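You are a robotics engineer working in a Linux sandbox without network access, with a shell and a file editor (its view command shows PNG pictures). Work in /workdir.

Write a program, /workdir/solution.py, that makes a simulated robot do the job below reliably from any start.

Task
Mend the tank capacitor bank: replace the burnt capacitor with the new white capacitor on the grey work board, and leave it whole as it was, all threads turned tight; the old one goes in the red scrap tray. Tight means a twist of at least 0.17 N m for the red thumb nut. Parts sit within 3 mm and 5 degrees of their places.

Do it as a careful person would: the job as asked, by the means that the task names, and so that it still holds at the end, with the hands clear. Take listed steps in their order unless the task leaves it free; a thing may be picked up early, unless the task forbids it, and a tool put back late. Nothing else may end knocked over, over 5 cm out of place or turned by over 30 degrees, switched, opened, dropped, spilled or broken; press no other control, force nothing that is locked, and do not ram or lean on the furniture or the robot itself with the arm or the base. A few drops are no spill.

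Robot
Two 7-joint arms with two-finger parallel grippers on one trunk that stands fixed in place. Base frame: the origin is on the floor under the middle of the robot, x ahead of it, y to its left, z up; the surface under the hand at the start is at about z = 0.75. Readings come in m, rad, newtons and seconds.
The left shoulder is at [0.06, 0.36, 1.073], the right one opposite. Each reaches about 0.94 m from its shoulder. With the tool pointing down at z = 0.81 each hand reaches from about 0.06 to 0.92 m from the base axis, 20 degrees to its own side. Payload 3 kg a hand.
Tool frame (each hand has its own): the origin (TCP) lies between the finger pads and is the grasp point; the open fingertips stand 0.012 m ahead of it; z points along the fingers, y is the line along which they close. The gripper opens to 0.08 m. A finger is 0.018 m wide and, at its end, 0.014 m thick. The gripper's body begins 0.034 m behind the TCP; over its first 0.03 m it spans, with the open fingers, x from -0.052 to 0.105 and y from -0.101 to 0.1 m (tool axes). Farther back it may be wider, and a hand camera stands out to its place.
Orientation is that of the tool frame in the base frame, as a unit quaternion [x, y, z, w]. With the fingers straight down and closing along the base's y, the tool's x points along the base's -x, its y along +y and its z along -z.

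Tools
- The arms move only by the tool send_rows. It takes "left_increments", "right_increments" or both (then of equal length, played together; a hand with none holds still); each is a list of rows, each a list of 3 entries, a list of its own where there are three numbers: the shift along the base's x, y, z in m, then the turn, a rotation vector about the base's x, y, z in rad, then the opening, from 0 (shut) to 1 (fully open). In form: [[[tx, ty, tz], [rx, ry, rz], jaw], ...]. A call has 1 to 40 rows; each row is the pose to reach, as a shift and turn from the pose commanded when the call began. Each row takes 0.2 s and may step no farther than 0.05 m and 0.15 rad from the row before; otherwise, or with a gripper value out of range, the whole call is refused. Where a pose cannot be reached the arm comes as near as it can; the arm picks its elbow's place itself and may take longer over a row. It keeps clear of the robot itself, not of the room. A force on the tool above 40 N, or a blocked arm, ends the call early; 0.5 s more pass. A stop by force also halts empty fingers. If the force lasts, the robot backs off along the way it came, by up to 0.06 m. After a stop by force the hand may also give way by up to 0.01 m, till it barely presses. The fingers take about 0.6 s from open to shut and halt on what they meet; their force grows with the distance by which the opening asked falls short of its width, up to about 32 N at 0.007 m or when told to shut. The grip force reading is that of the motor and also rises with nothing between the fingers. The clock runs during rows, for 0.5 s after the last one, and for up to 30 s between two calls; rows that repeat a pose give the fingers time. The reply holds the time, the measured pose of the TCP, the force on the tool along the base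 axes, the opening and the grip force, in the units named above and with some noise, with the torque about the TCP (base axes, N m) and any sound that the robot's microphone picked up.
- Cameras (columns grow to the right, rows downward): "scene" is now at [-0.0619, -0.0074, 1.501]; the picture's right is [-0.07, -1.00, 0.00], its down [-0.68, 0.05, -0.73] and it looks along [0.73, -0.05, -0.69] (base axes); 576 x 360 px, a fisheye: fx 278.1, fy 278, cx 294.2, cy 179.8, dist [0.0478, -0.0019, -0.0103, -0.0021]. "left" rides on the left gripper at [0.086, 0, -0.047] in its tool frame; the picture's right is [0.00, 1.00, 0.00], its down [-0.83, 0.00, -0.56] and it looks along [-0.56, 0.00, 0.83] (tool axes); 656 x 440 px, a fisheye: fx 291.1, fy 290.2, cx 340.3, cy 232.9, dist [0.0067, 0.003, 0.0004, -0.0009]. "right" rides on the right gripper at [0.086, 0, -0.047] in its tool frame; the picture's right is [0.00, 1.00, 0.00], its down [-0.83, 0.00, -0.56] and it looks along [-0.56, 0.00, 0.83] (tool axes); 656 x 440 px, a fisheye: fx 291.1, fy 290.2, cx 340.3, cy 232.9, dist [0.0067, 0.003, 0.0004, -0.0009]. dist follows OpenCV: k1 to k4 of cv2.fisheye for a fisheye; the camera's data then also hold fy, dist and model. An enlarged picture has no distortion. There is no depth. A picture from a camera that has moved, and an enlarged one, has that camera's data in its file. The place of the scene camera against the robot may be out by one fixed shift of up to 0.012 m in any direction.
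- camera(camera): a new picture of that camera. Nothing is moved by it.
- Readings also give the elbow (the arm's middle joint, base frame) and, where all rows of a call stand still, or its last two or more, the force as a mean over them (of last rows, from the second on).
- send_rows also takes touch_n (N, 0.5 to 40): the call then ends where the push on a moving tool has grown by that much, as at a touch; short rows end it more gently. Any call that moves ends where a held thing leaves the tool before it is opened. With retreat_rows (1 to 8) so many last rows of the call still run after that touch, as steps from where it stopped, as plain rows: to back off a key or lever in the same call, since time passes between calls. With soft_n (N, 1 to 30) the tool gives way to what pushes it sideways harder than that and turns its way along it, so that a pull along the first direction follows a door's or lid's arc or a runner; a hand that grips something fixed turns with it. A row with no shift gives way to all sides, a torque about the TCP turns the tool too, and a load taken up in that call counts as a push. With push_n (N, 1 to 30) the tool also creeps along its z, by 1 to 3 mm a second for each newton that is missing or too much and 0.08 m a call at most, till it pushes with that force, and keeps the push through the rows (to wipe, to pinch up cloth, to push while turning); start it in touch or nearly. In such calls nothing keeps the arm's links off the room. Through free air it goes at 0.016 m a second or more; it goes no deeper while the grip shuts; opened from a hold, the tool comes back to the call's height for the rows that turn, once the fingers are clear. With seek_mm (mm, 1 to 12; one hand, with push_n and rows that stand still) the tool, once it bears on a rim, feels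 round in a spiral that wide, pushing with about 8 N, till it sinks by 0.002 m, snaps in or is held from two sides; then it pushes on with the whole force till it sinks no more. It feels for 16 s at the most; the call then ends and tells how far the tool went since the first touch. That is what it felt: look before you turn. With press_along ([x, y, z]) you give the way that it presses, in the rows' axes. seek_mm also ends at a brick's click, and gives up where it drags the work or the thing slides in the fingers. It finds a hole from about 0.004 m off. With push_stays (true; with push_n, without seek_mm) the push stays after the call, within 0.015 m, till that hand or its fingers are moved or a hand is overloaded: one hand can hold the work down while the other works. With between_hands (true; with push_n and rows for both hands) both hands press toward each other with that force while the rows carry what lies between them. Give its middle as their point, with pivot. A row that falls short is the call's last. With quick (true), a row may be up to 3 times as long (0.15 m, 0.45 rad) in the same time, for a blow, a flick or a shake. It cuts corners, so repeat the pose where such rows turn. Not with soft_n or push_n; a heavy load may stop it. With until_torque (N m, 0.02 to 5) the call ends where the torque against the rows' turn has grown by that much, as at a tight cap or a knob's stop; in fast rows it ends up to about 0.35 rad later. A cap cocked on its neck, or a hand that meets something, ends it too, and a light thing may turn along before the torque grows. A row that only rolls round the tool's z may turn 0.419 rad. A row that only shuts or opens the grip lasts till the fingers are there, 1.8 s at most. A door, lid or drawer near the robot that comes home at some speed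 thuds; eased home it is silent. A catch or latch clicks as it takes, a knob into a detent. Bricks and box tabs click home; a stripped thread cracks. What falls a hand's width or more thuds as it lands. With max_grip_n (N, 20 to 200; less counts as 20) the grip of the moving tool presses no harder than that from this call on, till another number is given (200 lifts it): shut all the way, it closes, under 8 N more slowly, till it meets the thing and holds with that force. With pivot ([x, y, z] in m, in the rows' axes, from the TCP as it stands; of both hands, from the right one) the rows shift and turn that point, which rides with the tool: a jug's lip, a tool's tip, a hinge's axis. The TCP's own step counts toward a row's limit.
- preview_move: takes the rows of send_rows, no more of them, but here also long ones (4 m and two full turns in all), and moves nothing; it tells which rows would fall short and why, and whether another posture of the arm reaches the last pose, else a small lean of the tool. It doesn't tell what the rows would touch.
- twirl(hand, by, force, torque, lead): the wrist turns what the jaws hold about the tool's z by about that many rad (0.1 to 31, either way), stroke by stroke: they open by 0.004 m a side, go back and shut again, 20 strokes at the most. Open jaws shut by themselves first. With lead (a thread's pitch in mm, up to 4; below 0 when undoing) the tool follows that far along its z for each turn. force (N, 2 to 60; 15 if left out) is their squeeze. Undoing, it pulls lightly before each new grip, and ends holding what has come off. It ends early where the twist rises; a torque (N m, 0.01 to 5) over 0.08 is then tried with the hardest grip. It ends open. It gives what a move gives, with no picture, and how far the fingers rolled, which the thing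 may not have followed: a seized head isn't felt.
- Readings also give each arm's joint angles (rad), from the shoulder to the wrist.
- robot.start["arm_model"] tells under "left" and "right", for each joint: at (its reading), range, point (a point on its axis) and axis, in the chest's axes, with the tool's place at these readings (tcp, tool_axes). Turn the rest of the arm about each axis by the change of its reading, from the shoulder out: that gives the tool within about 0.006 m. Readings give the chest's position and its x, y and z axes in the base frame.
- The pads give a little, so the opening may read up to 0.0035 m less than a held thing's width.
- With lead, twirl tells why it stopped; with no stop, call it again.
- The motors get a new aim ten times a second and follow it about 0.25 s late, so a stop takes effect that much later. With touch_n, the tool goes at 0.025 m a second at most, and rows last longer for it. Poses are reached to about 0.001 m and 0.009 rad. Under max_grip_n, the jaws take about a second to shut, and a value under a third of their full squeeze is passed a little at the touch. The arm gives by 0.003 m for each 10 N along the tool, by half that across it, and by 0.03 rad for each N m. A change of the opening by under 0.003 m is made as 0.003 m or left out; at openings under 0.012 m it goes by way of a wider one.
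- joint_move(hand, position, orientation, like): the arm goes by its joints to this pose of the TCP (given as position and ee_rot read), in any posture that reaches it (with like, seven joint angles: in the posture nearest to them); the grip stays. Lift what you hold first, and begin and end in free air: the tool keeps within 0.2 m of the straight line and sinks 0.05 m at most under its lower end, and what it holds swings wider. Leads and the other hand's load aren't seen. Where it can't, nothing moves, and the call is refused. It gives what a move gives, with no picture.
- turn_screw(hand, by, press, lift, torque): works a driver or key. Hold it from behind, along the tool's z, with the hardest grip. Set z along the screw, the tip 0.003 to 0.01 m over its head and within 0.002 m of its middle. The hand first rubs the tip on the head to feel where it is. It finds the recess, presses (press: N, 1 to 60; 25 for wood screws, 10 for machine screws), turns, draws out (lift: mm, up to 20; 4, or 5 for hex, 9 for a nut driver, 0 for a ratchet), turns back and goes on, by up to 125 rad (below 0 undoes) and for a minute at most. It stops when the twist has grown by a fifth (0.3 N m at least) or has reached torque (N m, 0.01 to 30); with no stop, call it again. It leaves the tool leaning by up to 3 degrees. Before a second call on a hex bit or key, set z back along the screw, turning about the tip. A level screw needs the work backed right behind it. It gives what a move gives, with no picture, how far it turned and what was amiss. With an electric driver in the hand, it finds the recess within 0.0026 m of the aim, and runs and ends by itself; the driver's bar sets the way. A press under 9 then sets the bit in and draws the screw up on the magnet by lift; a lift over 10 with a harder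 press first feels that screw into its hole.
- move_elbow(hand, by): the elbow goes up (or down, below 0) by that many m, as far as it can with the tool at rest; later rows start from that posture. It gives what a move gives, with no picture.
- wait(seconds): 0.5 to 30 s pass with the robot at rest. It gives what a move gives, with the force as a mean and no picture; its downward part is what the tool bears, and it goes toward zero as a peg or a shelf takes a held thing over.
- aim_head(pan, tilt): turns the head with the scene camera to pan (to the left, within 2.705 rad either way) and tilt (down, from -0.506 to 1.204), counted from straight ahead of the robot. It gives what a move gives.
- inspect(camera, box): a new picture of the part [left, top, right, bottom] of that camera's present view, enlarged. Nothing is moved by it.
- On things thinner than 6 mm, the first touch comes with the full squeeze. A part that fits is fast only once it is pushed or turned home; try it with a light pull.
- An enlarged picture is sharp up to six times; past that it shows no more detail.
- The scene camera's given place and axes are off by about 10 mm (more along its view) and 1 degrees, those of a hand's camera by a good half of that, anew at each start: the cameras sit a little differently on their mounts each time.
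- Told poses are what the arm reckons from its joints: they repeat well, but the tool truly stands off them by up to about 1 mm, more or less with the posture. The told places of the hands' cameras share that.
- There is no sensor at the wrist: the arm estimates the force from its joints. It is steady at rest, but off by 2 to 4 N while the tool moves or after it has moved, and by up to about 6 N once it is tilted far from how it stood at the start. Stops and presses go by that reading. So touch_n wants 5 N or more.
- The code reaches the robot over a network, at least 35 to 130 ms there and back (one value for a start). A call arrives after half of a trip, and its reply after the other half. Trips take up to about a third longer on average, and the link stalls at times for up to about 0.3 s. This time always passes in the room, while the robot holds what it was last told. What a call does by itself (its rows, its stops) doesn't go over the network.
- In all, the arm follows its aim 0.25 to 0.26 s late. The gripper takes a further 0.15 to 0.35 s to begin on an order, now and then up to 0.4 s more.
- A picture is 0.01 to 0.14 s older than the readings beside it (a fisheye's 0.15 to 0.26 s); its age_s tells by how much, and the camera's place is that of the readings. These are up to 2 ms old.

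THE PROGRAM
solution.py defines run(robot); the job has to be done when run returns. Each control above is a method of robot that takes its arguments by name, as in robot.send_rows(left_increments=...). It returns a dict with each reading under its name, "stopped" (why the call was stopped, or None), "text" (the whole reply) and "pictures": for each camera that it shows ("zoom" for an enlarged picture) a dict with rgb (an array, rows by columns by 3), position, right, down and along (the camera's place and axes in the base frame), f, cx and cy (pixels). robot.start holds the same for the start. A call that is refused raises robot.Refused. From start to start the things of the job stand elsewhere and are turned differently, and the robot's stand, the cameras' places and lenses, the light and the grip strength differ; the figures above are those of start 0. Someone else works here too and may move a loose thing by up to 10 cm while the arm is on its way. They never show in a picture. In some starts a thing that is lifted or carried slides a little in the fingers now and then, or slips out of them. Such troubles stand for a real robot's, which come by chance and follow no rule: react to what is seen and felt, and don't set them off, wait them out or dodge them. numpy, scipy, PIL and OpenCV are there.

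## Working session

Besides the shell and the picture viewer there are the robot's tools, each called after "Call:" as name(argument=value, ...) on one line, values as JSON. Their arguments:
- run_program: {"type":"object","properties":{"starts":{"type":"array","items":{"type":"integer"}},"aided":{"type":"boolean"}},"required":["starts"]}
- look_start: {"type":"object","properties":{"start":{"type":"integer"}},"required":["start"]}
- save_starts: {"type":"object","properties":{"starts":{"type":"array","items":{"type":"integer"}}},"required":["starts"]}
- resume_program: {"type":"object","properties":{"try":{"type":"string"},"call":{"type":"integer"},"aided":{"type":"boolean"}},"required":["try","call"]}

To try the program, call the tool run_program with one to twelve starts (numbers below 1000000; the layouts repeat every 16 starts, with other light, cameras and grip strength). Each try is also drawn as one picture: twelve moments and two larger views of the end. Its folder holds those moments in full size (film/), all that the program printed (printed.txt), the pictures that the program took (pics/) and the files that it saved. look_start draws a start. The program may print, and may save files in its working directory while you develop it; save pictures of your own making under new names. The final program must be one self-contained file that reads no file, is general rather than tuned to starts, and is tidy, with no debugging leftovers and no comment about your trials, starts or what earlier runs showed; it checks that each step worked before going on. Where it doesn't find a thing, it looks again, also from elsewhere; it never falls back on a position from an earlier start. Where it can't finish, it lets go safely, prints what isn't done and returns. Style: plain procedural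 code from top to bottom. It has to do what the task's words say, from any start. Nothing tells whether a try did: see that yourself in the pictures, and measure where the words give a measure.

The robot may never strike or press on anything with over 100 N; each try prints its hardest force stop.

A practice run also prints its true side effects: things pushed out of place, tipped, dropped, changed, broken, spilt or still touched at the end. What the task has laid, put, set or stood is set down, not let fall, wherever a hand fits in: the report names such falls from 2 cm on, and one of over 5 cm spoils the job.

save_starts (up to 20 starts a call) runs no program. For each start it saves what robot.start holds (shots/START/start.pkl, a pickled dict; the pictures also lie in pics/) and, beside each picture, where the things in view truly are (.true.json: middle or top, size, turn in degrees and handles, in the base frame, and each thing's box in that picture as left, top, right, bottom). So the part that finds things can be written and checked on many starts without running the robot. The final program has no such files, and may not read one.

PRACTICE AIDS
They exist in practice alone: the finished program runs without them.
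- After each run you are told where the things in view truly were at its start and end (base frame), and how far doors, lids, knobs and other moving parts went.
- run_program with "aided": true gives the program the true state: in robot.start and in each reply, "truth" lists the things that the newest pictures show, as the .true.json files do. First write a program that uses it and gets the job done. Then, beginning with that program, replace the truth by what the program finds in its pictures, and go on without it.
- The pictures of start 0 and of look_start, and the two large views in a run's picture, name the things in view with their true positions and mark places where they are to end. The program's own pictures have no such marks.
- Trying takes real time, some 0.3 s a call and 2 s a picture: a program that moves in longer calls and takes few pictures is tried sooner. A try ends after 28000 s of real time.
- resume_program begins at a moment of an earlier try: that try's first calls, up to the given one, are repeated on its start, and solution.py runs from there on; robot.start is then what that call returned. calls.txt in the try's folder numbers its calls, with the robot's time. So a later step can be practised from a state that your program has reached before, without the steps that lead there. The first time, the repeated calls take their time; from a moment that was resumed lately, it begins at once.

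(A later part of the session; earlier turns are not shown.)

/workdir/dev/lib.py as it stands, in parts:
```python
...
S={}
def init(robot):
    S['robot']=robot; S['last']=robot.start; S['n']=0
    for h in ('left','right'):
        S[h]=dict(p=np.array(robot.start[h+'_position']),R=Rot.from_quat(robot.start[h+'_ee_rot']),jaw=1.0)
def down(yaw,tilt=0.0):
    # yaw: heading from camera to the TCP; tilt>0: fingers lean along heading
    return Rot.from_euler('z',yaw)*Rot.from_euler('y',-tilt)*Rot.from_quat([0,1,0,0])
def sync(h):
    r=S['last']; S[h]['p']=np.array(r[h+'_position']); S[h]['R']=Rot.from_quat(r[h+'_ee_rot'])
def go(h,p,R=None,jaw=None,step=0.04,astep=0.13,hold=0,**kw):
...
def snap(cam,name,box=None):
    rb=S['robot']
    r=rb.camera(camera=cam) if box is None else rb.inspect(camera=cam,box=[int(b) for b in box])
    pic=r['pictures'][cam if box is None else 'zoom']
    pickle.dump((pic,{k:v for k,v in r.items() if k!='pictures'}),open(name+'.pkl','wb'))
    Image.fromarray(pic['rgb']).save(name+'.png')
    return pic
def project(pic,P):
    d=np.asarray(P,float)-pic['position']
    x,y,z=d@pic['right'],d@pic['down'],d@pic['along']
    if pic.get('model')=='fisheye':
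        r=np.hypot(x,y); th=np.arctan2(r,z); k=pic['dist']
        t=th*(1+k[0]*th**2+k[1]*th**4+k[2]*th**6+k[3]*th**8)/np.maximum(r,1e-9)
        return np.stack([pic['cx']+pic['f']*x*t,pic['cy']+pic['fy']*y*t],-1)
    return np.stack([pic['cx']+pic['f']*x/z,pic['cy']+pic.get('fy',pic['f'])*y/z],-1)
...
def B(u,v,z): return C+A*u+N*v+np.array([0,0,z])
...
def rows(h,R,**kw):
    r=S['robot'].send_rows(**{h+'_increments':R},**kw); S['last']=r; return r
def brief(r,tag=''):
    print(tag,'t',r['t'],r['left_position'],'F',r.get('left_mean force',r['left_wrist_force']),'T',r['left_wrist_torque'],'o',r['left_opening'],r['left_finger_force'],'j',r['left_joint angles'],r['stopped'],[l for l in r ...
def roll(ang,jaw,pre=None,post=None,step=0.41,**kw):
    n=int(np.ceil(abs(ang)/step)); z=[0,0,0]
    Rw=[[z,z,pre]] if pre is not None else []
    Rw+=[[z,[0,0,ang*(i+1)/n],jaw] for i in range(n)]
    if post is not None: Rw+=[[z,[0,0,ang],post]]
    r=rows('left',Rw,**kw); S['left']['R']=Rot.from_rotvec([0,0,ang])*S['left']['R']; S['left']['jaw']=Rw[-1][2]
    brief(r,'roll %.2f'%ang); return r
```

Call:
run_program(starts=[0,1,4,5,7,9,12,14])

```text
start 0: the program ran to its end; ended at 24 s after 32 calls; force stops 0; side effects: bank nut2 is still touched; picture: runs/005_start0/film.png
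truly, at the start (base frame, m): white capacitor middle [0.802, 0.095, 0.796], turned -135.0 degrees; white capacitor middle [0.776, 0.069, 0.796], turned -135.0 degrees; white capacitor middle [0.697, 0.091, 0.782], turned -169.0 degrees; white capacitor middle [0.725, 0.018, 0.796], turned -135.0 degrees; copper bus bar middle [0.764, 0.057, 0.824], turned -135.0 degrees; blue spacer sleeve middle [0.823, 0.116, 0.828], turned -135.0 degrees; blue spacer sleeve middle [0.704, -0.003, 0.828], turned -135.0 degrees; yellow guard middle [0.764, 0.057, 0.846], turned -135.0 degrees; red thumb nut middle [0.823, 0.116, 0.847], turned -135.0 degrees; red thumb nut middle [0.704, -0.003, 0.847], turned -135.0 degrees; burnt capacitor middle [0.751, 0.044, 0.796], turned -135.0 degrees; red scrap tray top [0.641, -0.112, 0.76], turned -99.0 degrees; red scrap tray middle [0.641, -0.112, 0.77], turned -99.0 degrees; tank bank leaflet middle [0.827, -0.184, 0.883], turned -135.0 degrees
truly, at the end (base frame, m): white capacitor middle [0.802, 0.095, 0.796], turned -135.0 degrees; white capacitor middle [0.776, 0.069, 0.796], turned -135.0 degrees; white capacitor middle [0.697, 0.091, 0.782], turned -169.0 degrees; white capacitor middle [0.725, 0.018, 0.796], turned -135.0 degrees; copper bus bar middle [0.764, 0.057, 0.824], turned -135.0 degrees; blue spacer sleeve middle [0.823, 0.116, 0.828], turned -135.0 degrees; blue spacer sleeve middle [0.704, -0.003, 0.828], turned -135.0 degrees; yellow guard middle [0.764, 0.057, 0.846], turned -135.0 degrees; red thumb nut middle [0.823, 0.116, 0.847], turned -135.0 degrees; red thumb nut middle [0.704, -0.003, 0.847], turned -135.0 degrees; burnt capacitor middle [0.751, 0.044, 0.796], turned -135.0 degrees; red scrap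 tray top [0.641, -0.112, 0.76], turned -99.0 degrees; capacitor bank base middle [0.764, 0.057, 0.806], turned -135.0 degrees; grey work board middle [0.764, 0.057, 0.758], turned -135.0 degrees; red scrap tray middle [0.641, -0.112, 0.77], turned -99.0 degrees; tank bank leaflet middle [0.827, -0.184, 0.883], turned -135.0 degrees
go left [ 0.7042 -0.0027  0.86  ] -> [0.7043, -0.003, 0.8658] [-0.4, 1.3, -0.5] stopped in row 7 (left hand): the force on the tool changed by as much as was asked; the commanded pose now lies on the row's line, as far along as the tool got t 23.4
touch t 23.4 [0.7043, -0.003, 0.8658] F [-0.4, 1.3, -0.5] T [-0.29, -0.02, 0.14] o 0.0125 0.0 j [0.045, 0.969, 0.677, 1.319, -0.628, 1.066, -3.115] stopped in row 7 (left hand): the force on the tool changed by as much as was asked; the commanded pose now lies on the row's line, as far along as the tool got []

start 1: the program ran to its end; ended at 24 s after 32 calls; force stops 0; side effects: bank nut2 is still touched; picture: runs/005_start1/film.png
truly, at the start (base frame, m): white capacitor middle [0.802, 0.095, 0.796], turned -135.0 degrees; white capacitor middle [0.776, 0.069, 0.796], turned -135.0 degrees; white capacitor middle [0.83, 0.013, 0.782], turned -85.0 degrees; white capacitor middle [0.725, 0.018, 0.796], turned -135.0 degrees; copper bus bar middle [0.764, 0.057, 0.824], turned -135.0 degrees; blue spacer sleeve middle [0.823, 0.116, 0.828], turned -135.0 degrees; blue spacer sleeve middle [0.704, -0.003, 0.828], turned -135.0 degrees; yellow guard middle [0.764, 0.057, 0.846], turned -135.0 degrees; red thumb nut middle [0.823, 0.116, 0.847], turned -135.0 degrees; red thumb nut middle [0.704, -0.003, 0.847], turned -135.0 degrees; burnt capacitor middle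 [0.751, 0.044, 0.796], turned -135.0 degrees; red scrap tray top [0.559, -0.099, 0.76], turned -135.0 degrees; red scrap tray middle [0.559, -0.099, 0.77], turned -135.0 degrees; tank bank leaflet middle [0.83, -0.187, 0.883], turned -136.0 degrees; capacitor bank base middle [0.764, 0.057, 0.806], turned -135.0 degrees; grey work board middle [0.764, 0.057, 0.758], turned -135.0 degrees
truly, at the end (base frame, m): white capacitor middle [0.802, 0.095, 0.796], turned -135.0 degrees; white capacitor middle [0.776, 0.069, 0.796], turned -135.0 degrees; white capacitor middle [0.83, 0.013, 0.782], turned -85.0 degrees; white capacitor middle [0.725, 0.018, 0.796], turned -135.0 degrees; copper bus bar middle [0.764, 0.057, 0.824], turned -135.0 degrees; blue spacer sleeve middle [0.823, 0.116, 0.828], turned -135.0 degrees; blue spacer sleeve middle [0.704, -0.003, 0.828], turned -135.0 degrees; yellow guard middle [0.764, 0.057, 0.846], turned -135.0 degrees; red thumb nut middle [0.823, 0.116, 0.847], turned -135.0 degrees; red thumb nut middle [0.704, -0.003, 0.847], turned -135.0 degrees; burnt capacitor middle [0.751, 0.044, 0.796], turned -135.0 degrees; red scrap tray top [0.559, -0.099, 0.76], turned -135.0 degrees; capacitor bank base middle [0.764, 0.057, 0.806], turned -135.0 degrees; grey work board middle [0.764, 0.057, 0.758], turned -135.0 degrees; red scrap tray middle [0.559, -0.099, 0.77], turned -135.0 degrees; tank bank leaflet middle [0.83, -0.187, 0.883], turned -136.0 degrees
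go left [ 0.7042 -0.0027  0.86  ] -> [0.7037, -0.0031, 0.8659] [1.4, -0.1, -0.2] stopped in row 7 (left hand): the force on the tool changed by as much as was asked; the commanded pose now lies on the row's line, as far along as the tool got t 23.2
touch t 23.2 [0.7037, -0.0031, 0.8659] F [1.4, -0.1, -0.2] T [-0.18, 0.13, 0.04] o 0.0128 0.0 j [0.045, 0.967, 0.677, 1.323, -0.632, 1.065, -3.112] stopped in row 7 (left hand): the force on the tool changed by as much as was asked; the commanded pose now lies on the row's line, as far along as the tool got []

start 4: the program ran to its end; ended at 24 s after 32 calls; force stops 0; side effects: bank nut2 is still touched; picture: runs/005_start4/film.png
truly, at the start (base frame, m): white capacitor middle [0.802, 0.095, 0.796], turned -135.0 degrees; white capacitor middle [0.776, 0.069, 0.796], turned -135.0 degrees; white capacitor middle [0.75, 0.164, 0.782], turned -9.0 degrees; white capacitor middle [0.725, 0.019, 0.796], turned -135.0 degrees; copper bus bar middle [0.764, 0.057, 0.824], turned -135.0 degrees; blue spacer sleeve middle [0.823, 0.116, 0.828], turned -135.0 degrees; blue spacer sleeve middle [0.704, -0.003, 0.828], turned -135.0 degrees; yellow guard middle [0.764, 0.057, 0.846], turned -135.0 degrees; red thumb nut middle [0.823, 0.116, 0.847], turned -135.0 degrees; red thumb nut middle [0.704, -0.003, 0.847], turned -135.0 degrees; burnt capacitor middle [0.751, 0.044, 0.796], turned -135.0 degrees; red scrap tray top [0.61, -0.146, 0.76], turned 115.0 degrees; red scrap tray middle [0.61, -0.146, 0.77], turned 115.0 degrees; tank bank leaflet middle [0.827, -0.183, 0.883], turned -135.0 degrees; capacitor bank base middle [0.764, 0.057, 0.806], turned -135.0 degrees; gate transformer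 board middle [0.838, -0.444, 0.764], turned 40.0 degrees
truly, at the end (base frame, m): white capacitor middle [0.802, 0.095, 0.796], turned -135.0 degrees; white capacitor middle [0.776, 0.069, 0.796], turned -135.0 degrees; white capacitor middle [0.75, 0.164, 0.782], turned -9.0 degrees; white capacitor middle [0.725, 0.019, 0.796], turned -135.0 degrees; copper bus bar middle [0.764, 0.057, 0.824], turned -135.0 degrees; blue spacer sleeve middle [0.823, 0.116, 0.828], turned -135.0 degrees; blue spacer sleeve middle [0.704, -0.003, 0.828], turned -135.0 degrees; yellow guard middle [0.764, 0.057, 0.846], turned -135.0 degrees; red thumb nut middle [0.823, 0.116, 0.847], turned -135.0 degrees; red thumb nut middle [0.704, -0.003, 0.847], turned -135.0 degrees; burnt capacitor middle [0.751, 0.044, 0.796], turned -135.0 degrees; red scrap tray top [0.61, -0.146, 0.76], turned 115.0 degrees; capacitor bank base middle [0.764, 0.057, 0.806], turned -135.0 degrees; grey work board middle [0.764, 0.057, 0.758], turned -135.0 degrees; red scrap tray middle [0.61, -0.146, 0.77], turned 115.0 degrees; tank bank leaflet middle [0.827, -0.183, 0.883], turned -135.0 degrees
go left [ 0.7042 -0.0027  0.86  ] -> [0.7036, -0.0031, 0.8657] [-0.5, 0.7, 1.5] stopped in row 7 (left hand): the force on the tool changed by as much as was asked; the commanded pose now lies on the row's line, as far along as the tool got t 23.7
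touch t 23.7 [0.7036, -0.0031, 0.8657] F [-0.5, 0.7, 1.5] T [0.07, -0.13, -0.05] o 0.0133 0.4 j [0.044, 0.974, 0.684, 1.314, -0.637, 1.077, -3.11] stopped in row 7 (left hand): the force on the tool changed by as much as was asked; the commanded pose now lies on the row's line, as far along as the tool got []

start 5: the program ran to its end; ended at 26 s after 32 calls; force stops 0; side effects: bank nut2 is still touched; picture: runs/005_start5/film.png
truly, at the start (base frame, m): white capacitor middle [0.802, 0.095, 0.796], turned -135.0 degrees; white capacitor middle [0.776, 0.069, 0.796], turned -135.0 degrees; white capacitor middle [0.642, -0.158, 0.782], turned -144.0 degrees; white capacitor middle [0.725, 0.019, 0.796], turned -135.0 degrees; copper bus bar middle [0.764, 0.057, 0.824], turned -135.0 degrees; blue spacer sleeve middle [0.704, -0.003, 0.828], turned -135.0 degrees; yellow guard middle [0.764, 0.057, 0.846], turned -135.0 degrees; red thumb nut middle [0.823, 0.116, 0.847], turned -135.0 degrees; red thumb nut middle [0.704, -0.003, 0.847], turned -135.0 degrees; burnt capacitor middle [0.751, 0.044, 0.796], turned -135.0 degrees; red scrap tray top [0.595, -0.047, 0.76], turned -110.0 degrees; red scrap tray middle [0.595, -0.047, 0.77], turned -110.0 degrees; tank bank leaflet middle [0.82, -0.196, 0.883], turned -136.0 degrees; capacitor bank base middle [0.764, 0.057, 0.806], turned -135.0 degrees; grey work board middle [0.764, 0.057, 0.758], turned -135.0 degrees
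truly, at the end (base frame, m): white capacitor middle [0.802, 0.095, 0.796], turned -135.0 degrees; white capacitor middle [0.776, 0.069, 0.796], turned -135.0 degrees; white capacitor middle [0.642, -0.158, 0.782], turned -144.0 degrees; white capacitor middle [0.725, 0.019, 0.796], turned -135.0 degrees; copper bus bar middle [0.764, 0.057, 0.824], turned -135.0 degrees; blue spacer sleeve middle [0.823, 0.116, 0.828], turned -135.0 degrees; blue spacer sleeve middle [0.704, -0.003, 0.828], turned -135.0 degrees; yellow guard middle [0.764, 0.057, 0.846], turned -135.0 degrees; red thumb nut middle [0.823, 0.116, 0.847], turned -135.0 degrees; red thumb nut middle [0.704, -0.003, 0.847], turned -135.0 degrees; burnt capacitor middle [0.751, 0.044, 0.796], turned -135.0 degrees; red scrap tray top [0.595, -0.047, 0.76], turned -110.0 degrees; capacitor bank base middle [0.764, 0.057, 0.806], turned -135.0 degrees; grey work board middle [0.764, 0.057, 0.758], turned -135.0 degrees; red scrap tray middle [0.595, -0.047, 0.77], turned -110.0 degrees; tank bank leaflet middle [0.82, -0.196, 0.883], turned -136.0 degrees
go left [ 0.7042 -0.0027  0.86  ] -> [0.7042, -0.0028, 0.8659] [0.1, -0.3, 0.1] stopped in row 7 (left hand): the force on the tool changed by as much as was asked; the commanded pose now lies on the row's line, as far along as the tool got t 25.0
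touch t 25.0 [0.7042, -0.0028, 0.8659] F [0.1, -0.3, 0.1] T [0.09, 0.05, 0.06] o 0.0128 0.0 j [0.056, 0.965, 0.663, 1.318, -0.618, 1.068, -3.119] stopped in row 7 (left hand): the force on the tool changed by as much as was asked; the commanded pose now lies on the row's line, as far along as the tool got []

start 7: the program ran to its end; ended at 20 s after 32 calls; force stops 0; side effects: bank nut2 is still touched; picture: runs/005_start7/film.png
truly, at the start (base frame, m): white capacitor middle [0.802, 0.095, 0.796], turned -135.0 degrees; white capacitor middle [0.776, 0.069, 0.796], turned -135.0 degrees; white capacitor middle [0.641, -0.027, 0.782], turned 0.0 degrees; white capacitor middle [0.725, 0.019, 0.796], turned -135.0 degrees; copper bus bar middle [0.764, 0.057, 0.824], turned -135.0 degrees; blue spacer sleeve middle [0.823, 0.116, 0.828], turned -135.0 degrees; blue spacer sleeve middle [0.704, -0.003, 0.828], turned -135.0 degrees; yellow guard middle [0.764, 0.057, 0.846], turned -135.0 degrees; red thumb nut middle [0.823, 0.116, 0.847], turned -135.0 degrees; red thumb nut middle [0.704, -0.003, 0.847], turned -135.0 degrees; burnt capacitor middle [0.751, 0.044, 0.796], turned -135.0 degrees; red scrap tray top [0.559, -0.099, 0.76], turned -135.0 degrees; red scrap tray middle [0.559, -0.099, 0.77], turned -135.0 degrees; tank bank leaflet middle [0.816, -0.204, 0.883], turned -135.0 degrees; capacitor bank base middle [0.764, 0.057, 0.806], turned -135.0 degrees; grey work board middle [0.764, 0.057, 0.758], turned -135.0 degrees
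truly, at the end (base frame, m): white capacitor middle [0.802, 0.095, 0.796], turned -135.0 degrees; white capacitor middle [0.776, 0.069, 0.796], turned -135.0 degrees; white capacitor middle [0.641, -0.027, 0.782], turned 0.0 degrees; white capacitor middle [0.725, 0.019, 0.796], turned -135.0 degrees; copper bus bar middle [0.764, 0.057, 0.824], turned -135.0 degrees; blue spacer sleeve middle [0.823, 0.116, 0.828], turned -135.0 degrees; blue spacer sleeve middle [0.704, -0.003, 0.828], turned -135.0 degrees; yellow guard middle [0.764, 0.057, 0.846], turned -135.0 degrees; red thumb nut middle [0.823, 0.116, 0.847], turned -135.0 degrees; red thumb nut middle [0.704, -0.003, 0.847], turned -135.0 degrees; burnt capacitor middle [0.751, 0.044, 0.796], turned -135.0 degrees; red scrap tray top [0.559, -0.099, 0.76], turned -135.0 degrees; capacitor bank base middle [0.764, 0.057, 0.806], turned -135.0 degrees; grey work board middle [0.764, 0.057, 0.758], turned -135.0 degrees; red scrap tray middle [0.559, -0.099, 0.77], turned -135.0 degrees; tank bank leaflet middle [0.816, -0.204, 0.883], turned -135.0 degrees
go left [ 0.7042 -0.0027  0.86  ] -> [0.7039, -0.0027, 0.8659] [-0.6, -0.7, 2.1] stopped in row 7 (left hand): the force on the tool changed by as much as was asked; the commanded pose now lies on the row's line, as far along as the tool got t 20.0
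touch t 20.0 [0.7039, -0.0027, 0.8659] F [-0.6, -0.7, 2.1] T [-0.06, 0.05, 0.2] o 0.0131 0.1 j [0.052, 0.963, 0.667, 1.319, -0.616, 1.066, -3.119] stopped in row 7 (left hand): the force on the tool changed by as much as was asked; the commanded pose now lies on the row's line, as far along as the tool got []

start 9: the program ran to its end; ended at 21 s after 32 calls; force stops 0; side effects: none; picture: runs/005_start9/film.png
truly, at the start (base frame, m): white capacitor middle [0.802, 0.095, 0.796], turned -135.0 degrees; white capacitor middle [0.776, 0.069, 0.796], turned -135.0 degrees; white capacitor middle [0.643, -0.027, 0.782], turned 134.0 degrees; white capacitor middle [0.725, 0.018, 0.796], turned -135.0 degrees; copper bus bar middle [0.764, 0.057, 0.824], turned -135.0 degrees; blue spacer sleeve middle [0.823, 0.116, 0.828], turned -135.0 degrees; blue spacer sleeve middle [0.704, -0.003, 0.828], turned -135.0 degrees; yellow guard middle [0.764, 0.057, 0.846], turned -135.0 degrees; red thumb nut middle [0.823, 0.116, 0.847], turned -135.0 degrees; red thumb nut middle [0.704, -0.003, 0.847], turned -135.0 degrees; burnt capacitor middle [0.751, 0.044, 0.796], turned -135.0 degrees; red scrap tray top [0.559, -0.099, 0.76], turned -135.0 degrees; red scrap tray middle [0.559, -0.099, 0.77], turned -135.0 degrees; tank bank leaflet middle [0.827, -0.184, 0.883], turned -135.0 degrees
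truly, at the end (base frame, m): white capacitor middle [0.802, 0.095, 0.796], turned -135.0 degrees; white capacitor middle [0.776, 0.069, 0.796], turned -135.0 degrees; white capacitor middle [0.643, -0.027, 0.782], turned 134.0 degrees; white capacitor middle [0.725, 0.018, 0.796], turned -135.0 degrees; copper bus bar middle [0.764, 0.057, 0.824], turned -135.0 degrees; blue spacer sleeve middle [0.823, 0.116, 0.828], turned -135.0 degrees; blue spacer sleeve middle [0.704, -0.003, 0.828], turned -135.0 degrees; yellow guard middle [0.764, 0.057, 0.846], turned -135.0 degrees; red thumb nut middle [0.823, 0.116, 0.847], turned -135.0 degrees; red thumb nut middle [0.704, -0.003, 0.847], turned -135.0 degrees; burnt capacitor middle [0.751, 0.044, 0.796], turned -135.0 degrees; red scrap tray top [0.559, -0.099, 0.76], turned -135.0 degrees; capacitor bank base middle [0.764, 0.057, 0.806], turned -135.0 degrees; grey work board middle [0.764, 0.057, 0.758], turned -135.0 degrees; red scrap tray middle [0.559, -0.099, 0.77], turned -135.0 degrees; tank bank leaflet middle [0.827, -0.184, 0.883], turned -135.0 degrees
go left [ 0.7042 -0.0027  0.86  ] -> [0.7041, -0.0024, 0.8657] [-0.6, 0.0, 1.2] stopped in row 7 (left hand): the force on the tool changed by as much as was asked; the commanded pose now lies on the row's line, as far along as the tool got t 20.8
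touch t 20.8 [0.7041, -0.0024, 0.8657] F [-0.6, 0.0, 1.2] T [0.12, -0.07, 0.07] o 0.0129 0.1 j [0.037, 0.972, 0.691, 1.323, -0.648, 1.07, -3.108] stopped in row 7 (left hand): the force on the tool changed by as much as was asked; the commanded pose now lies on the row's line, as far along as the tool got []

start 12: the program ran to its end; ended at 20 s after 32 calls; force stops 0; side effects: bank nut2 is still touched; picture: runs/005_start12/film.png
truly, at the start (base frame, m): white capacitor middle [0.802, 0.095, 0.796], turned -135.0 degrees; white capacitor middle [0.776, 0.069, 0.796], turned -135.0 degrees; white capacitor middle [0.664, 0.057, 0.782], turned 66.0 degrees; white capacitor middle [0.725, 0.019, 0.796], turned -135.0 degrees; copper bus bar middle [0.764, 0.057, 0.824], turned -135.0 degrees; blue spacer sleeve middle [0.823, 0.116, 0.828], turned -135.0 degrees; blue spacer sleeve middle [0.704, -0.003, 0.828], turned -135.0 degrees; yellow guard middle [0.764, 0.057, 0.846], turned -135.0 degrees; red thumb nut middle [0.823, 0.116, 0.847], turned -135.0 degrees; red thumb nut middle [0.704, -0.003, 0.847], turned -135.0 degrees; burnt capacitor middle [0.751, 0.044, 0.796], turned -135.0 degrees; red scrap tray top [0.595, -0.057, 0.76], turned -18.0 degrees; red scrap tray middle [0.595, -0.057, 0.77], turned -18.0 degrees; tank bank leaflet middle [0.827, -0.183, 0.883], turned -135.0 degrees; capacitor bank base middle [0.764, 0.057, 0.806], turned -135.0 degrees; grey work board middle [0.764, 0.057, 0.758], turned -135.0 degrees
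truly, at the end (base frame, m): white capacitor middle [0.802, 0.095, 0.796], turned -135.0 degrees; white capacitor middle [0.776, 0.069, 0.796], turned -135.0 degrees; white capacitor middle [0.664, 0.057, 0.782], turned 66.0 degrees; white capacitor middle [0.725, 0.019, 0.796], turned -135.0 degrees; copper bus bar middle [0.764, 0.057, 0.824], turned -135.0 degrees; blue spacer sleeve middle [0.823, 0.116, 0.828], turned -135.0 degrees; blue spacer sleeve middle [0.704, -0.003, 0.828], turned -135.0 degrees; yellow guard middle [0.764, 0.057, 0.846], turned -135.0 degrees; red thumb nut middle [0.823, 0.116, 0.847], turned -135.0 degrees; red thumb nut middle [0.704, -0.003, 0.847], turned -135.0 degrees; burnt capacitor middle [0.751, 0.044, 0.796], turned -135.0 degrees; red scrap tray top [0.595, -0.057, 0.76], turned -18.0 degrees; capacitor bank base middle [0.764, 0.057, 0.806], turned -135.0 degrees; grey work board middle [0.764, 0.057, 0.758], turned -135.0 degrees; red scrap tray middle [0.595, -0.057, 0.77], turned -18.0 degrees; tank bank leaflet middle [0.827, -0.183, 0.883], turned -135.0 degrees
go left [ 0.7042 -0.0027  0.86  ] -> [0.7047, -0.0028, 0.8654] [-1.6, -1.1, -0.3] stopped in row 7 (left hand): the force on the tool changed by as much as was asked; the commanded pose now lies on the row's line, as far along as the tool got t 20.0
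touch t 20.0 [0.7047, -0.0028, 0.8654] F [-1.6, -1.1, -0.3] T [0.26, -0.23, 0.16] o 0.0132 0.0 j [0.052, 0.969, 0.668, 1.312, -0.62, 1.07, -3.121] stopped in row 7 (left hand): the force on the tool changed by as much as was asked; the commanded pose now lies on the row's line, as far along as the tool got []

start 14: the program ran to its end; ended at 21 s after 32 calls; force stops 0; side effects: bank nut2 is still touched; picture: runs/005_start14/film.png
truly, at the start (base frame, m): white capacitor middle [0.802, 0.095, 0.796], turned -135.0 degrees; white capacitor middle [0.776, 0.069, 0.796], turned -135.0 degrees; white capacitor middle [0.744, -0.086, 0.782], turned -149.0 degrees; white capacitor middle [0.725, 0.019, 0.796], turned -135.0 degrees; copper bus bar middle [0.764, 0.057, 0.824], turned -135.0 degrees; blue spacer sleeve middle [0.823, 0.116, 0.828], turned -135.0 degrees; blue spacer sleeve middle [0.704, -0.003, 0.828], turned -135.0 degrees; yellow guard middle [0.764, 0.057, 0.846], turned -135.0 degrees; red thumb nut middle [0.823, 0.116, 0.847], turned -135.0 degrees; red thumb nut middle [0.704, -0.003, 0.847], turned -135.0 degrees; burnt capacitor middle [0.751, 0.044, 0.796], turned -135.0 degrees; red scrap tray top [0.622, -0.136, 0.76], turned -46.0 degrees; tank bank leaflet middle [0.827, -0.183, 0.883], turned -135.0 degrees; red scrap tray middle [0.622, -0.136, 0.77], turned -46.0 degrees; gate transformer board middle [0.838, -0.444, 0.764], turned 40.0 degrees; capacitor bank base middle [0.764, 0.057, 0.806], turned -135.0 degrees
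truly, at the end (base frame, m): white capacitor middle [0.802, 0.095, 0.796], turned -135.0 degrees; white capacitor middle [0.776, 0.069, 0.796], turned -135.0 degrees; white capacitor middle [0.744, -0.086, 0.782], turned -149.0 degrees; white capacitor middle [0.725, 0.019, 0.796], turned -135.0 degrees; copper bus bar middle [0.764, 0.057, 0.824], turned -135.0 degrees; blue spacer sleeve middle [0.823, 0.116, 0.828], turned -135.0 degrees; blue spacer sleeve middle [0.704, -0.003, 0.828], turned -135.0 degrees; yellow guard middle [0.764, 0.057, 0.846], turned -135.0 degrees; red thumb nut middle [0.823, 0.116, 0.847], turned -135.0 degrees; red thumb nut middle [0.704, -0.003, 0.847], turned -135.0 degrees; burnt capacitor middle [0.751, 0.044, 0.796], turned -135.0 degrees; red scrap tray top [0.622, -0.136, 0.76], turned -46.0 degrees; capacitor bank base middle [0.764, 0.057, 0.806], turned -135.0 degrees; grey work board middle [0.764, 0.057, 0.758], turned -135.0 degrees; red scrap tray middle [0.622, -0.136, 0.77], turned -46.0 degrees; tank bank leaflet middle [0.827, -0.183, 0.883], turned -135.0 degrees
go left [ 0.7042 -0.0027  0.86  ] -> [0.7039, -0.0029, 0.866] [1.1, -0.4, -0.2] stopped in row 7 (left hand): the force on the tool changed by as much as was asked; the commanded pose now lies on the row's line, as far along as the tool got t 20.5
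touch t 20.5 [0.7039, -0.0029, 0.866] F [1.1, -0.4, -0.2] T [0.12, 0.21, -0.13] o 0.0134 0.0 j [0.038, 0.974, 0.689, 1.319, -0.639, 1.072, -3.112] stopped in row 7 (left hand): the force on the tool changed by as much as was asked; the commanded pose now lies on the row's line, as far along as the tool got []
```

```bash
cd /workdir; for d in runs/005*; do echo $d $(ls -l --time-style=full-iso $d | awk '{print $7,$9}' | grep -E 'v7.pkl|solution'); done
```

```text
runs/005_start0 02:25:09.317711702 solution.py 02:26:39.934169916 v7.pkl
runs/005_start1 02:25:00.099569179 solution.py 02:26:33.302610909 v7.pkl
runs/005_start12 02:25:04.339703012 solution.py 02:26:26.208765399 v7.pkl
runs/005_start14 02:25:55.175221832 solution.py 02:27:12.134612547 v7.pkl
runs/005_start4 02:25:47.242183758 solution.py 02:27:12.695801849 v7.pkl
runs/005_start5 02:25:02.156553050 solution.py 02:26:34.527023949 v7.pkl
runs/005_start7 02:25:46.280922150 solution.py 02:27:01.333839342 v7.pkl
runs/005_start9 02:25:40.722101254 solution.py 02:26:57.511593488 v7.pkl
```

```bash
cd /workdir; cat > dev/ortho.py <<'E'
import sys; sys.path.insert(0,'dev')
from lib import *
def ortho(pic,z,u0=-0.42,u1=0.42,v0=-0.28,v1=0.2,s=0.001):
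    U,V=np.meshgrid(np.arange(u1,u0,-s),np.arange(v1,v0,-s))
    P=C+U[...,None]*A+V[...,None]*N+np.array([0,0,z])
    q=project(pic,P).astype(np.float32)
    im=cv2.remap(pic['rgb'],q[...,0],q[...,1],cv2.INTER_LINEAR)
    for u in np.arange(-0.4,0.41,0.1):
        x=int(round((u1-u)/s)); im[::4,x]=255; cv2.putText(im,'%.1f'%u,(x+2,12),0,0.4,(255,255,255))
    for v in np.arange(-0.2,0.11,0.1):
        y=int(round((v1-v)/s)); im[y,::4]=255; cv2.putText(im,'%.1f'%v,(2,y-2),0,0.4,(255,255,255))
    return im
if __name__=='__main__':
    ims=[ortho(pickle.load(open(f'runs/005_start{s}/v0.pkl','rb'))[0],0.756) for s in (0,1,4,5,7,14)]
    Image.fromarray(np.vstack([np.hstack(ims[i:i+2]) for i in (0,2,4)])).save('m.png')
E
python3 dev/ortho.py
```

```text
(no output)
```

View /workdir/m.png

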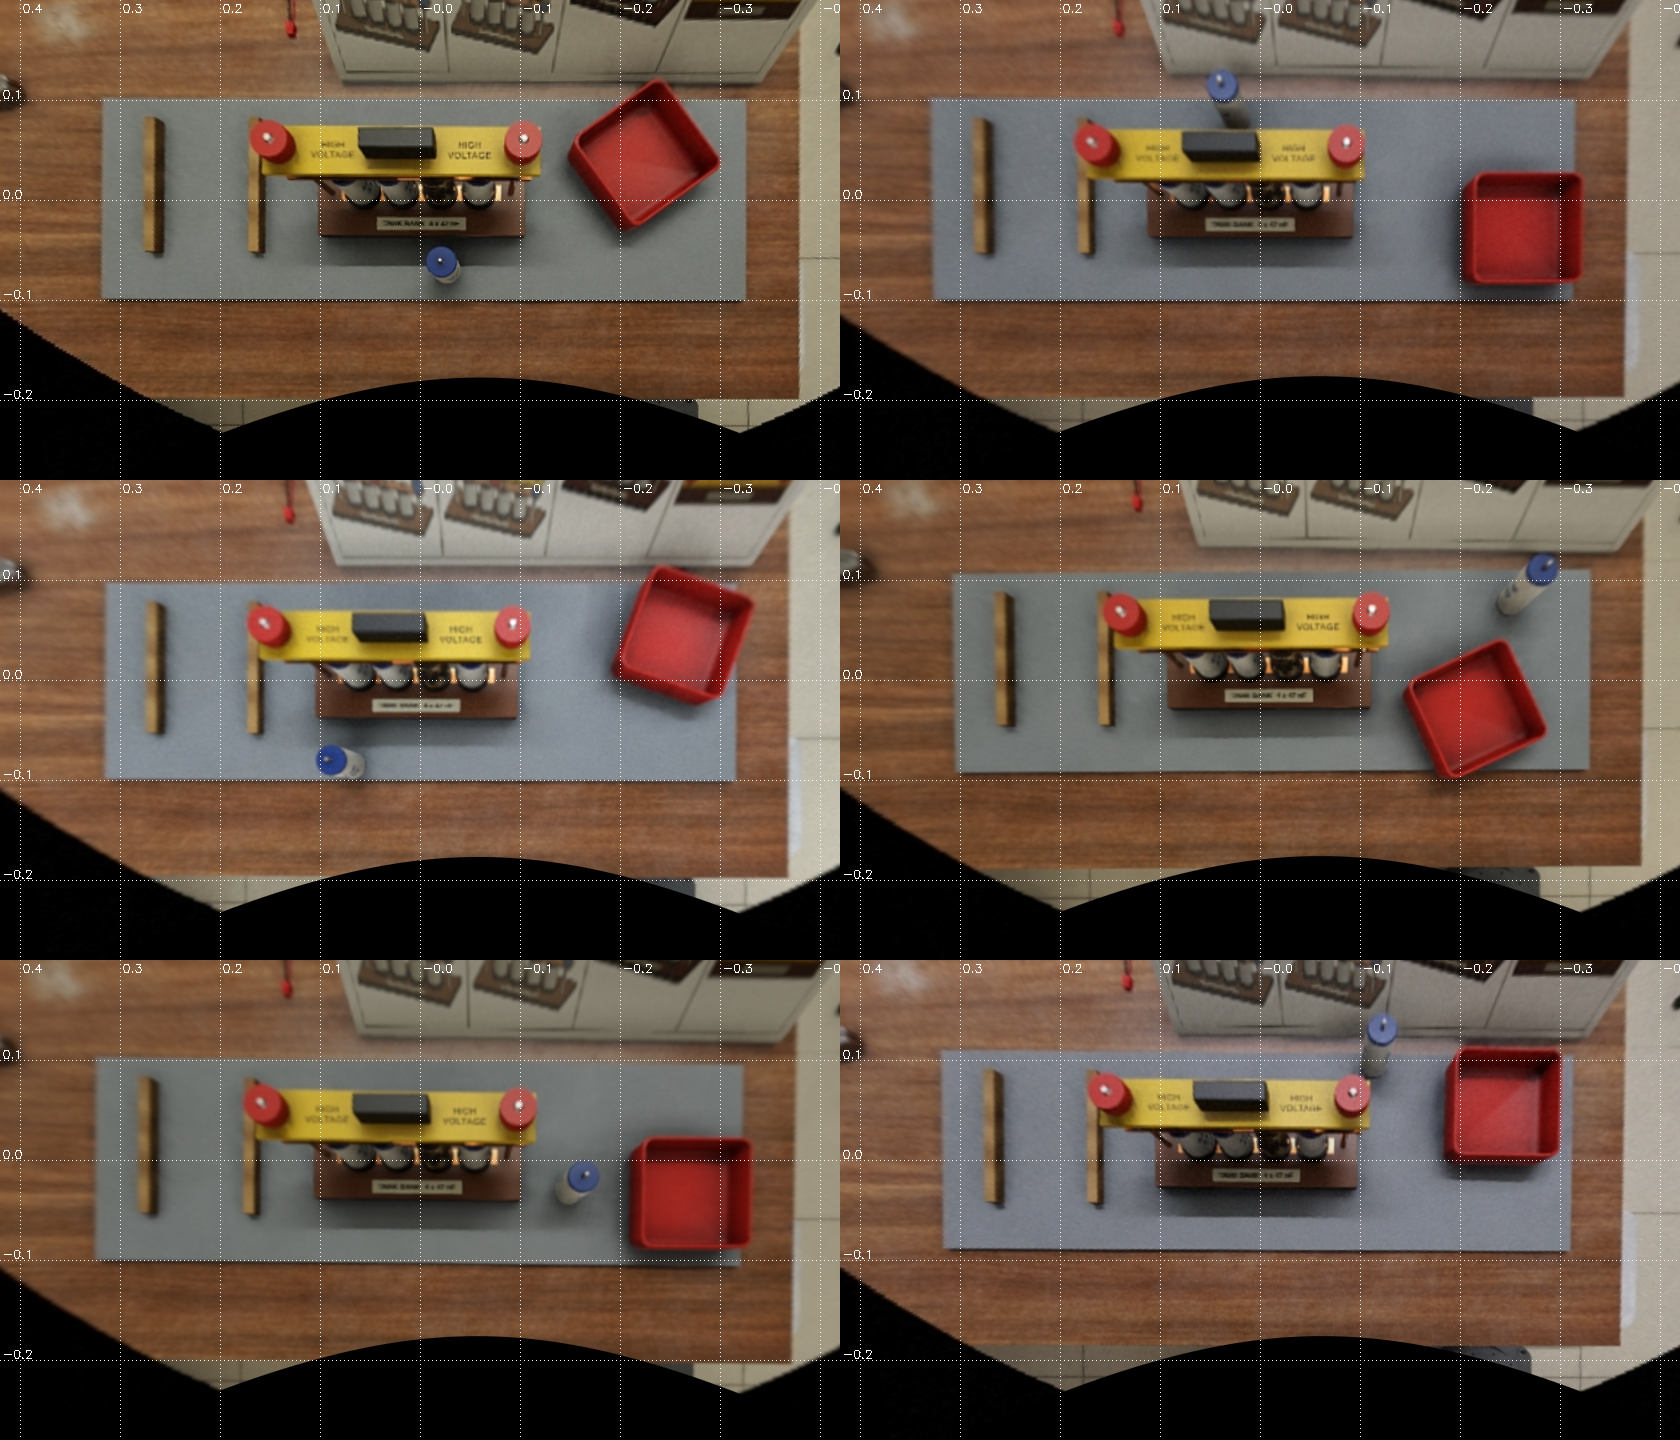

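```bash
cd /workdir; cat > dev/e5.py <<'E'
import sys, json
def bf(c):
    d=np.array(c)-C; return np.array([d@A,d@N,c[2]])
def zs(name,P,w):
    r=S['last']; p=np.array(r['left_position']); R=Rot.from_quat(r['left_ee_rot']).as_matrix()
    pic=dict(S['pic0']); pic['position']=p+R@[0.086,0,-0.047]; pic['right']=R@[0,1,0]; pic['down']=R@[-0.8269,0,-0.5624]; pic['along']=R@[-0.5624,0,0.8269]
    u,v=project(pic,P); u=np.clip(u,w/2,655-w/2); v=np.clip(v,w/2,439-w/2); b=np.array([u-w/2,v-w/2,u+w/2,v+w/2])
    try: snap('left',name,b)
    except S['robot'].Refused as e: print('refused',name,b,e)
def see(tag,*zooms):
    S['n']+=1; name='p%03d_%s'%(S['n'],tag)
    r=S['robot'].camera(camera='left'); pic=r['pictures']['left']; S['last']=r
    pickle.dump((pic,{k:v for k,v in r.items() if k!='pictures'}),open(name+'.pkl','wb'))
    S['truth']=r['truth']
    print('SEE',name,'; '.join('%s %s y%s t%s'%(t['name'].split()[0][:3]+t['name'].split()[-1][:3],np.round(bf(t['centre'])*1000,1).tolist(),t.get('yaw'),t.get('tilt')) for t in r['truth'] if 'centre' in t and t['name'].split()[-1] in ('nut','guard','sleeve','bar','capacitor','base','tray')),flush=True)
    for i,(P,w) in enumerate(zooms): zs(name+'_z%d'%i,P,w)
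def find(name,near):
    c=[np.array(t['centre']) for t in S['truth'] if t['name']==name and 'centre' in t]
    if not c: return np.array(near)
    return min(c,key=lambda p:np.linalg.norm((p-near)[:2]))
def mv(p,R=None,jaw=None,**kw):
    r=go('left',p,R,jaw,**kw)
    if r['stopped']: sync('left')
    brief(r,'   '); return r
def grip(j):
    r=rows('left',[[[0,0,0],[0,0,0],j]]); S['left']['jaw']=j; brief(r,'grip'); return r
def at(p,z): return np.array([p[0],p[1],z])
YAW=-np.pi/4
def turn_to(yaw):
    d=yaw-S['yaw']
    if abs(d)>1e-3: roll(d,S['left']['jaw'])
    S['yaw']=yaw
def tcp(): return np.array(S['last']['left_position'])
def stroke_start(P): return np.arctan2(P[1]-0.36,P[0]-0.06)-3.55
def unscrew(u,pull):
    P=B(u,0,0); y0=stroke_start(P)
    mv(at(P,0.89),jaw=0.5); see('nut_above',(at(P,0.85),110)); turn_to(y0); see('nut_above',(at(P,0.85),110))
    z=0.855; mv(at(P,z),step=0.02)
    for k in range(18):
        if k==0:
            grip(0.0)
            for i in range(4): roll(0.05,0.0,step=0.025)
            roll(5.2,0.0)
        else: roll(5.4,0.0,pre=0.0)
        z0=tcp()[2]
        if (pull and k>=5) or k>=16:
            r=mv(at(P,z0+0.004),hold=2); see('pull',(tcp()+[0,0,-0.006],130))
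            if tcp()[2]-z0>0.0025: break
        elif k>=5: see('stroke',(tcp()+[0,0,-0.006],130))
        z=min(z+0.00086,0.868); d=z-S['left']['p'][2]; Z=[0,0,0]
        Rw=[[[0,0,d],Z,0.0],[[0,0,d],Z,0.45]]+[[[0,0,d],[0,0,-5.4*(i+1)/13],0.45] for i in range(13)]
        r=rows('left',Rw); S['left']['p'][2]=z; S['left']['R']=Rot.from_rotvec([0,0,-5.4])*S['left']['R']; S['left']['jaw']=0.45; brief(r,'back %d'%k)
    S['yaw']=y0+5.4; print('STROKES',k+1)
    mv(at(P,0.89),step=0.01); turn_to(YAW); see('nut_held',(tcp()+[0,0,-0.006],130))
def put(P,z,jaw,tag,zooms=None):
    mv(at(P,S['left']['p'][2])); mv(at(P,z+0.012)); see(tag+'_prelay',(tcp()+[0,0,-0.008],150))
    mv(at(P,z-0.004),step=0.004,touch_n=6); grip(jaw); see(tag+'_laid',(tcp()+[0,0,-0.008],150)); mv(at(P,0.89)); see(tag+'_left')
def take(name,P,z,jaw,tag,up=0.89,w=150,ends=False):
    def Z(h): return [(tcp()+[0,0,-0.008],w)]+([(tcp()+A*s*0.07+[0,0,-h],150) for s in (-1,1)] if ends else [])
    mv(at(P,0.89),jaw=jaw); see(tag+'_over',(at(P,z-0.008),110)); Q=find(name,P)
    if np.linalg.norm((Q-P)[:2])>0.002: print('MOVED',name); P=Q; mv(at(P,0.89))
    mv(at(P,z+0.03)); see(tag+'_near',(at(P,z-0.008),130))
    mv(at(P,z),step=0.015); see(tag+'_around',*Z(0.015)); grip(0.0); see(tag+'_shut',*Z(0.015))
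    mv(at(P,min(up,z+0.05)),step=0.008); mv(at(P,up)); see(tag+'_held',*Z(0.015))
def fit(P,z,zabove,jaw,tag,ends=False):
    def Z(h): return [(tcp()+[0,0,-0.012],160)]+([(tcp()+A*s*0.075+[0,0,-h],150) for s in (-1,1)] if ends else [])
    mv(at(P,S['left']['p'][2])); mv(at(P,zabove),step=0.015,hold=1); see(tag+'_aim',*Z(0.02))
    r=mv(at(P,z-0.003),step=0.005,touch_n=8); see(tag+'_in',*Z(0.015)); print('FIT',tag,tcp()[2]-z)
    grip(jaw); mv(at(P,0.89)); see(tag+'_done',(at(P,z-0.01),150))
def screw(u,tq):
    P=B(u,0,0); y0=stroke_start(P)
    mv(at(P,0.89)); turn_to(y0+5.4); mv(at(P,0.875),step=0.01); see('nut_aim',(tcp()+[0,0,-0.012],160))
    mv(at(P,0.855),step=0.003,touch_n=6); see('nut_on',(tcp()+[0,0,-0.008],130)); z=tcp()[2]-0.0015
    for k in range(18):
        mv(at(P,z))
        r=roll(-5.4,0.0,pre=0.0,until_torque=tq); 
        if r['stopped']:
            sync('left'); print(r['text']); see('nut_stop',(tcp()+[0,0,-0.008],130))
            for i in range(6): roll(-0.04,0.0,step=0.02,post=0.0); see('nut_more')
            break
        if k<3: see('nut_run',(tcp()+[0,0,-0.008],130))
        z=max(z-0.00086,0.8545)
        roll(5.4,0.45,pre=0.45)
    grip(0.5); mv(at(P,0.89)); 
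    y=Rot.from_quat(S['last']['left_ee_rot']).apply([-1,0,0]); y=np.arctan2(y[1],y[0]); S['yaw']=y0-0.3+(y-y0+0.3)%(2*np.pi)
    turn_to(YAW); mv(at(P,0.89),down(YAW)); see('nut_done',(at(P,0.85),110))
def run(robot):
    init(robot); S['pic0']=robot.start['pictures']['left']; S['yaw']=YAW
    out=sys.stdout; sys.stdout=open('log.txt','w')
    x=round(robot.start['left_position'][0],4)
    pull=x not in (0.5566,0.4744); tq={0.4986:0.2,0.5699:0.4}.get(x,0.3)
    go('right',[0.42,-0.36,1.1],step=0.05)
    mv(B(-0.06,-0.03,1.0),down(YAW),step=0.05); see('over')
    cap=[np.array(t['centre']) for t in S['truth'] if t['name']=='white capacitor' and t['centre'][2]<0.79][0]; tray=find('red scrap tray',C)
    NP=[B(0.125,-0.078,0),B(0.175,-0.078,0)]; SP=[B(0.13,-0.125,0),B(0.18,-0.125,0)]; GP=B(0,-0.165,0); BP=B(0,-0.125,0)
    if x in (0.571,0.5117): BP=B(0.0,-0.078,0)
    bz=0.756 if x in (0.571,0.5117) else 0.75
    for i,u in enumerate((-0.084,0.084)):
        unscrew(u,pull); put(NP[i],0.770,0.5,'nut')
    take('yellow guard',B(0,0,0),0.855,0.9,'guard',w=220,ends=True); put(GP,0.768,0.9,'guard')
    for i,u in enumerate((-0.084,0.084)):
        take('blue spacer sleeve',B(u,0,0),0.835,0.42,'sleeve'); put(SP[i],0.766,0.42,'sleeve')
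    take('copper bus bar',B(0,0,0),0.8365,0.42,'bar',ends=True); put(BP,bz+0.0205,0.42,'bar')
    turn_to(YAW+np.pi/2)
    take('burnt capacitor',B(-0.018,0,0),0.826-0.0,0.5,'burnt',up=0.92) if False else None
    turn_to(YAW)
    see('open',(B(0,0,0.81),260))
    cz=float(S.get('cz',0.812))
    burnt_and_new(cap,tray,x)
    take('copper bus bar',BP,bz+0.0205,0.42,'bar2',ends=True); fit(B(0,0,0),0.8365,0.881,0.42,'bar',ends=True)
    for i,u in enumerate((-0.084,0.084)):
        take('blue spacer sleeve',SP[i],0.766,0.42,'sleeve2'); fit(B(u,0,0),0.835,0.876,0.42,'sleeve')
    take('yellow guard',GP,0.768,0.9,'guard2',w=220,ends=True); fit(B(0,0,0),0.855,0.878,0.9,'guard',ends=True)
    for i,u in enumerate((-0.084,0.084)):
        take('red thumb nut',NP[i],0.770,0.5,'nut2'); screw(u,tq)
    mv(B(-0.06,-0.03,1.0),down(YAW)); see('end')
    sys.stdout.flush(); sys.stdout=out
def burnt_and_new(cap,tray,x):
    # closing across the row; the hand's body has to stay over the studs (0.855)
    turn_to(YAW+np.pi/2)
    take('burnt capacitor',B(-0.018,0,0),0.823,0.5,'burnt',up=0.92)
    see('tray'); tray=find('red scrap tray',tray); turn_to(YAW)
    put(tray,0.813,0.5,'burnt')
    mv(at(cap,0.89)); see('cap'); cap=find('white capacitor',cap)
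    take('white capacitor',cap,0.809,0.5,'new',up=0.92)
    mv(B(-0.018,0,0.92)); turn_to(YAW+np.pi/2)
    fit(B(-0.018,0,0),0.823,0.84,0.5,'new'); turn_to(YAW)
E
cat dev/lib.py dev/e5.py > solution.py; python3 -c "import solution"
```

```text
(no output)
```

```bash
cd /workdir; python3 - <<'E'
s=open('dev/e5.py').read()
i=s.index('def burnt_and_new')
s=s[:i]+'''def burnt_and_new(cap,tray,x):
    mv(B(-0.018,0,0.90),down(YAW-np.pi/2,-0.14))
    take('burnt capacitor',B(-0.018,0,0),0.816,0.5,'burnt',up=0.92)
    mv(at(tray,0.92),down(YAW,-0.14)); see('tray'); tray=find('red scrap tray',tray)
    put(tray,0.806,0.5,'burnt')
    mv(at(cap,0.89)); see('cap'); cap=find('white capacitor',cap)
    take('white capacitor',cap,0.802,0.55,'new',up=0.92)
    mv(B(-0.018,0,0.92),down(YAW-np.pi/2,-0.14))
    fit(B(-0.018,0,0),0.816,0.83,0.5,'new'); mv(B(-0.018,0,0.90),down(YAW))
'''
s=s.replace("""    turn_to(YAW+np.pi/2)
    take('burnt capacitor',B(-0.018,0,0),0.826-0.0,0.5,'burnt',up=0.92) if False else None
    turn_to(YAW)
""","")
s=s.replace("    cz=float(S.get('cz',0.812))\n","")
open('dev/e5.py','w').write(s)
E
cat dev/lib.py dev/e5.py > solution.py; python3 -c "import solution"
```

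```text
(no output)
```

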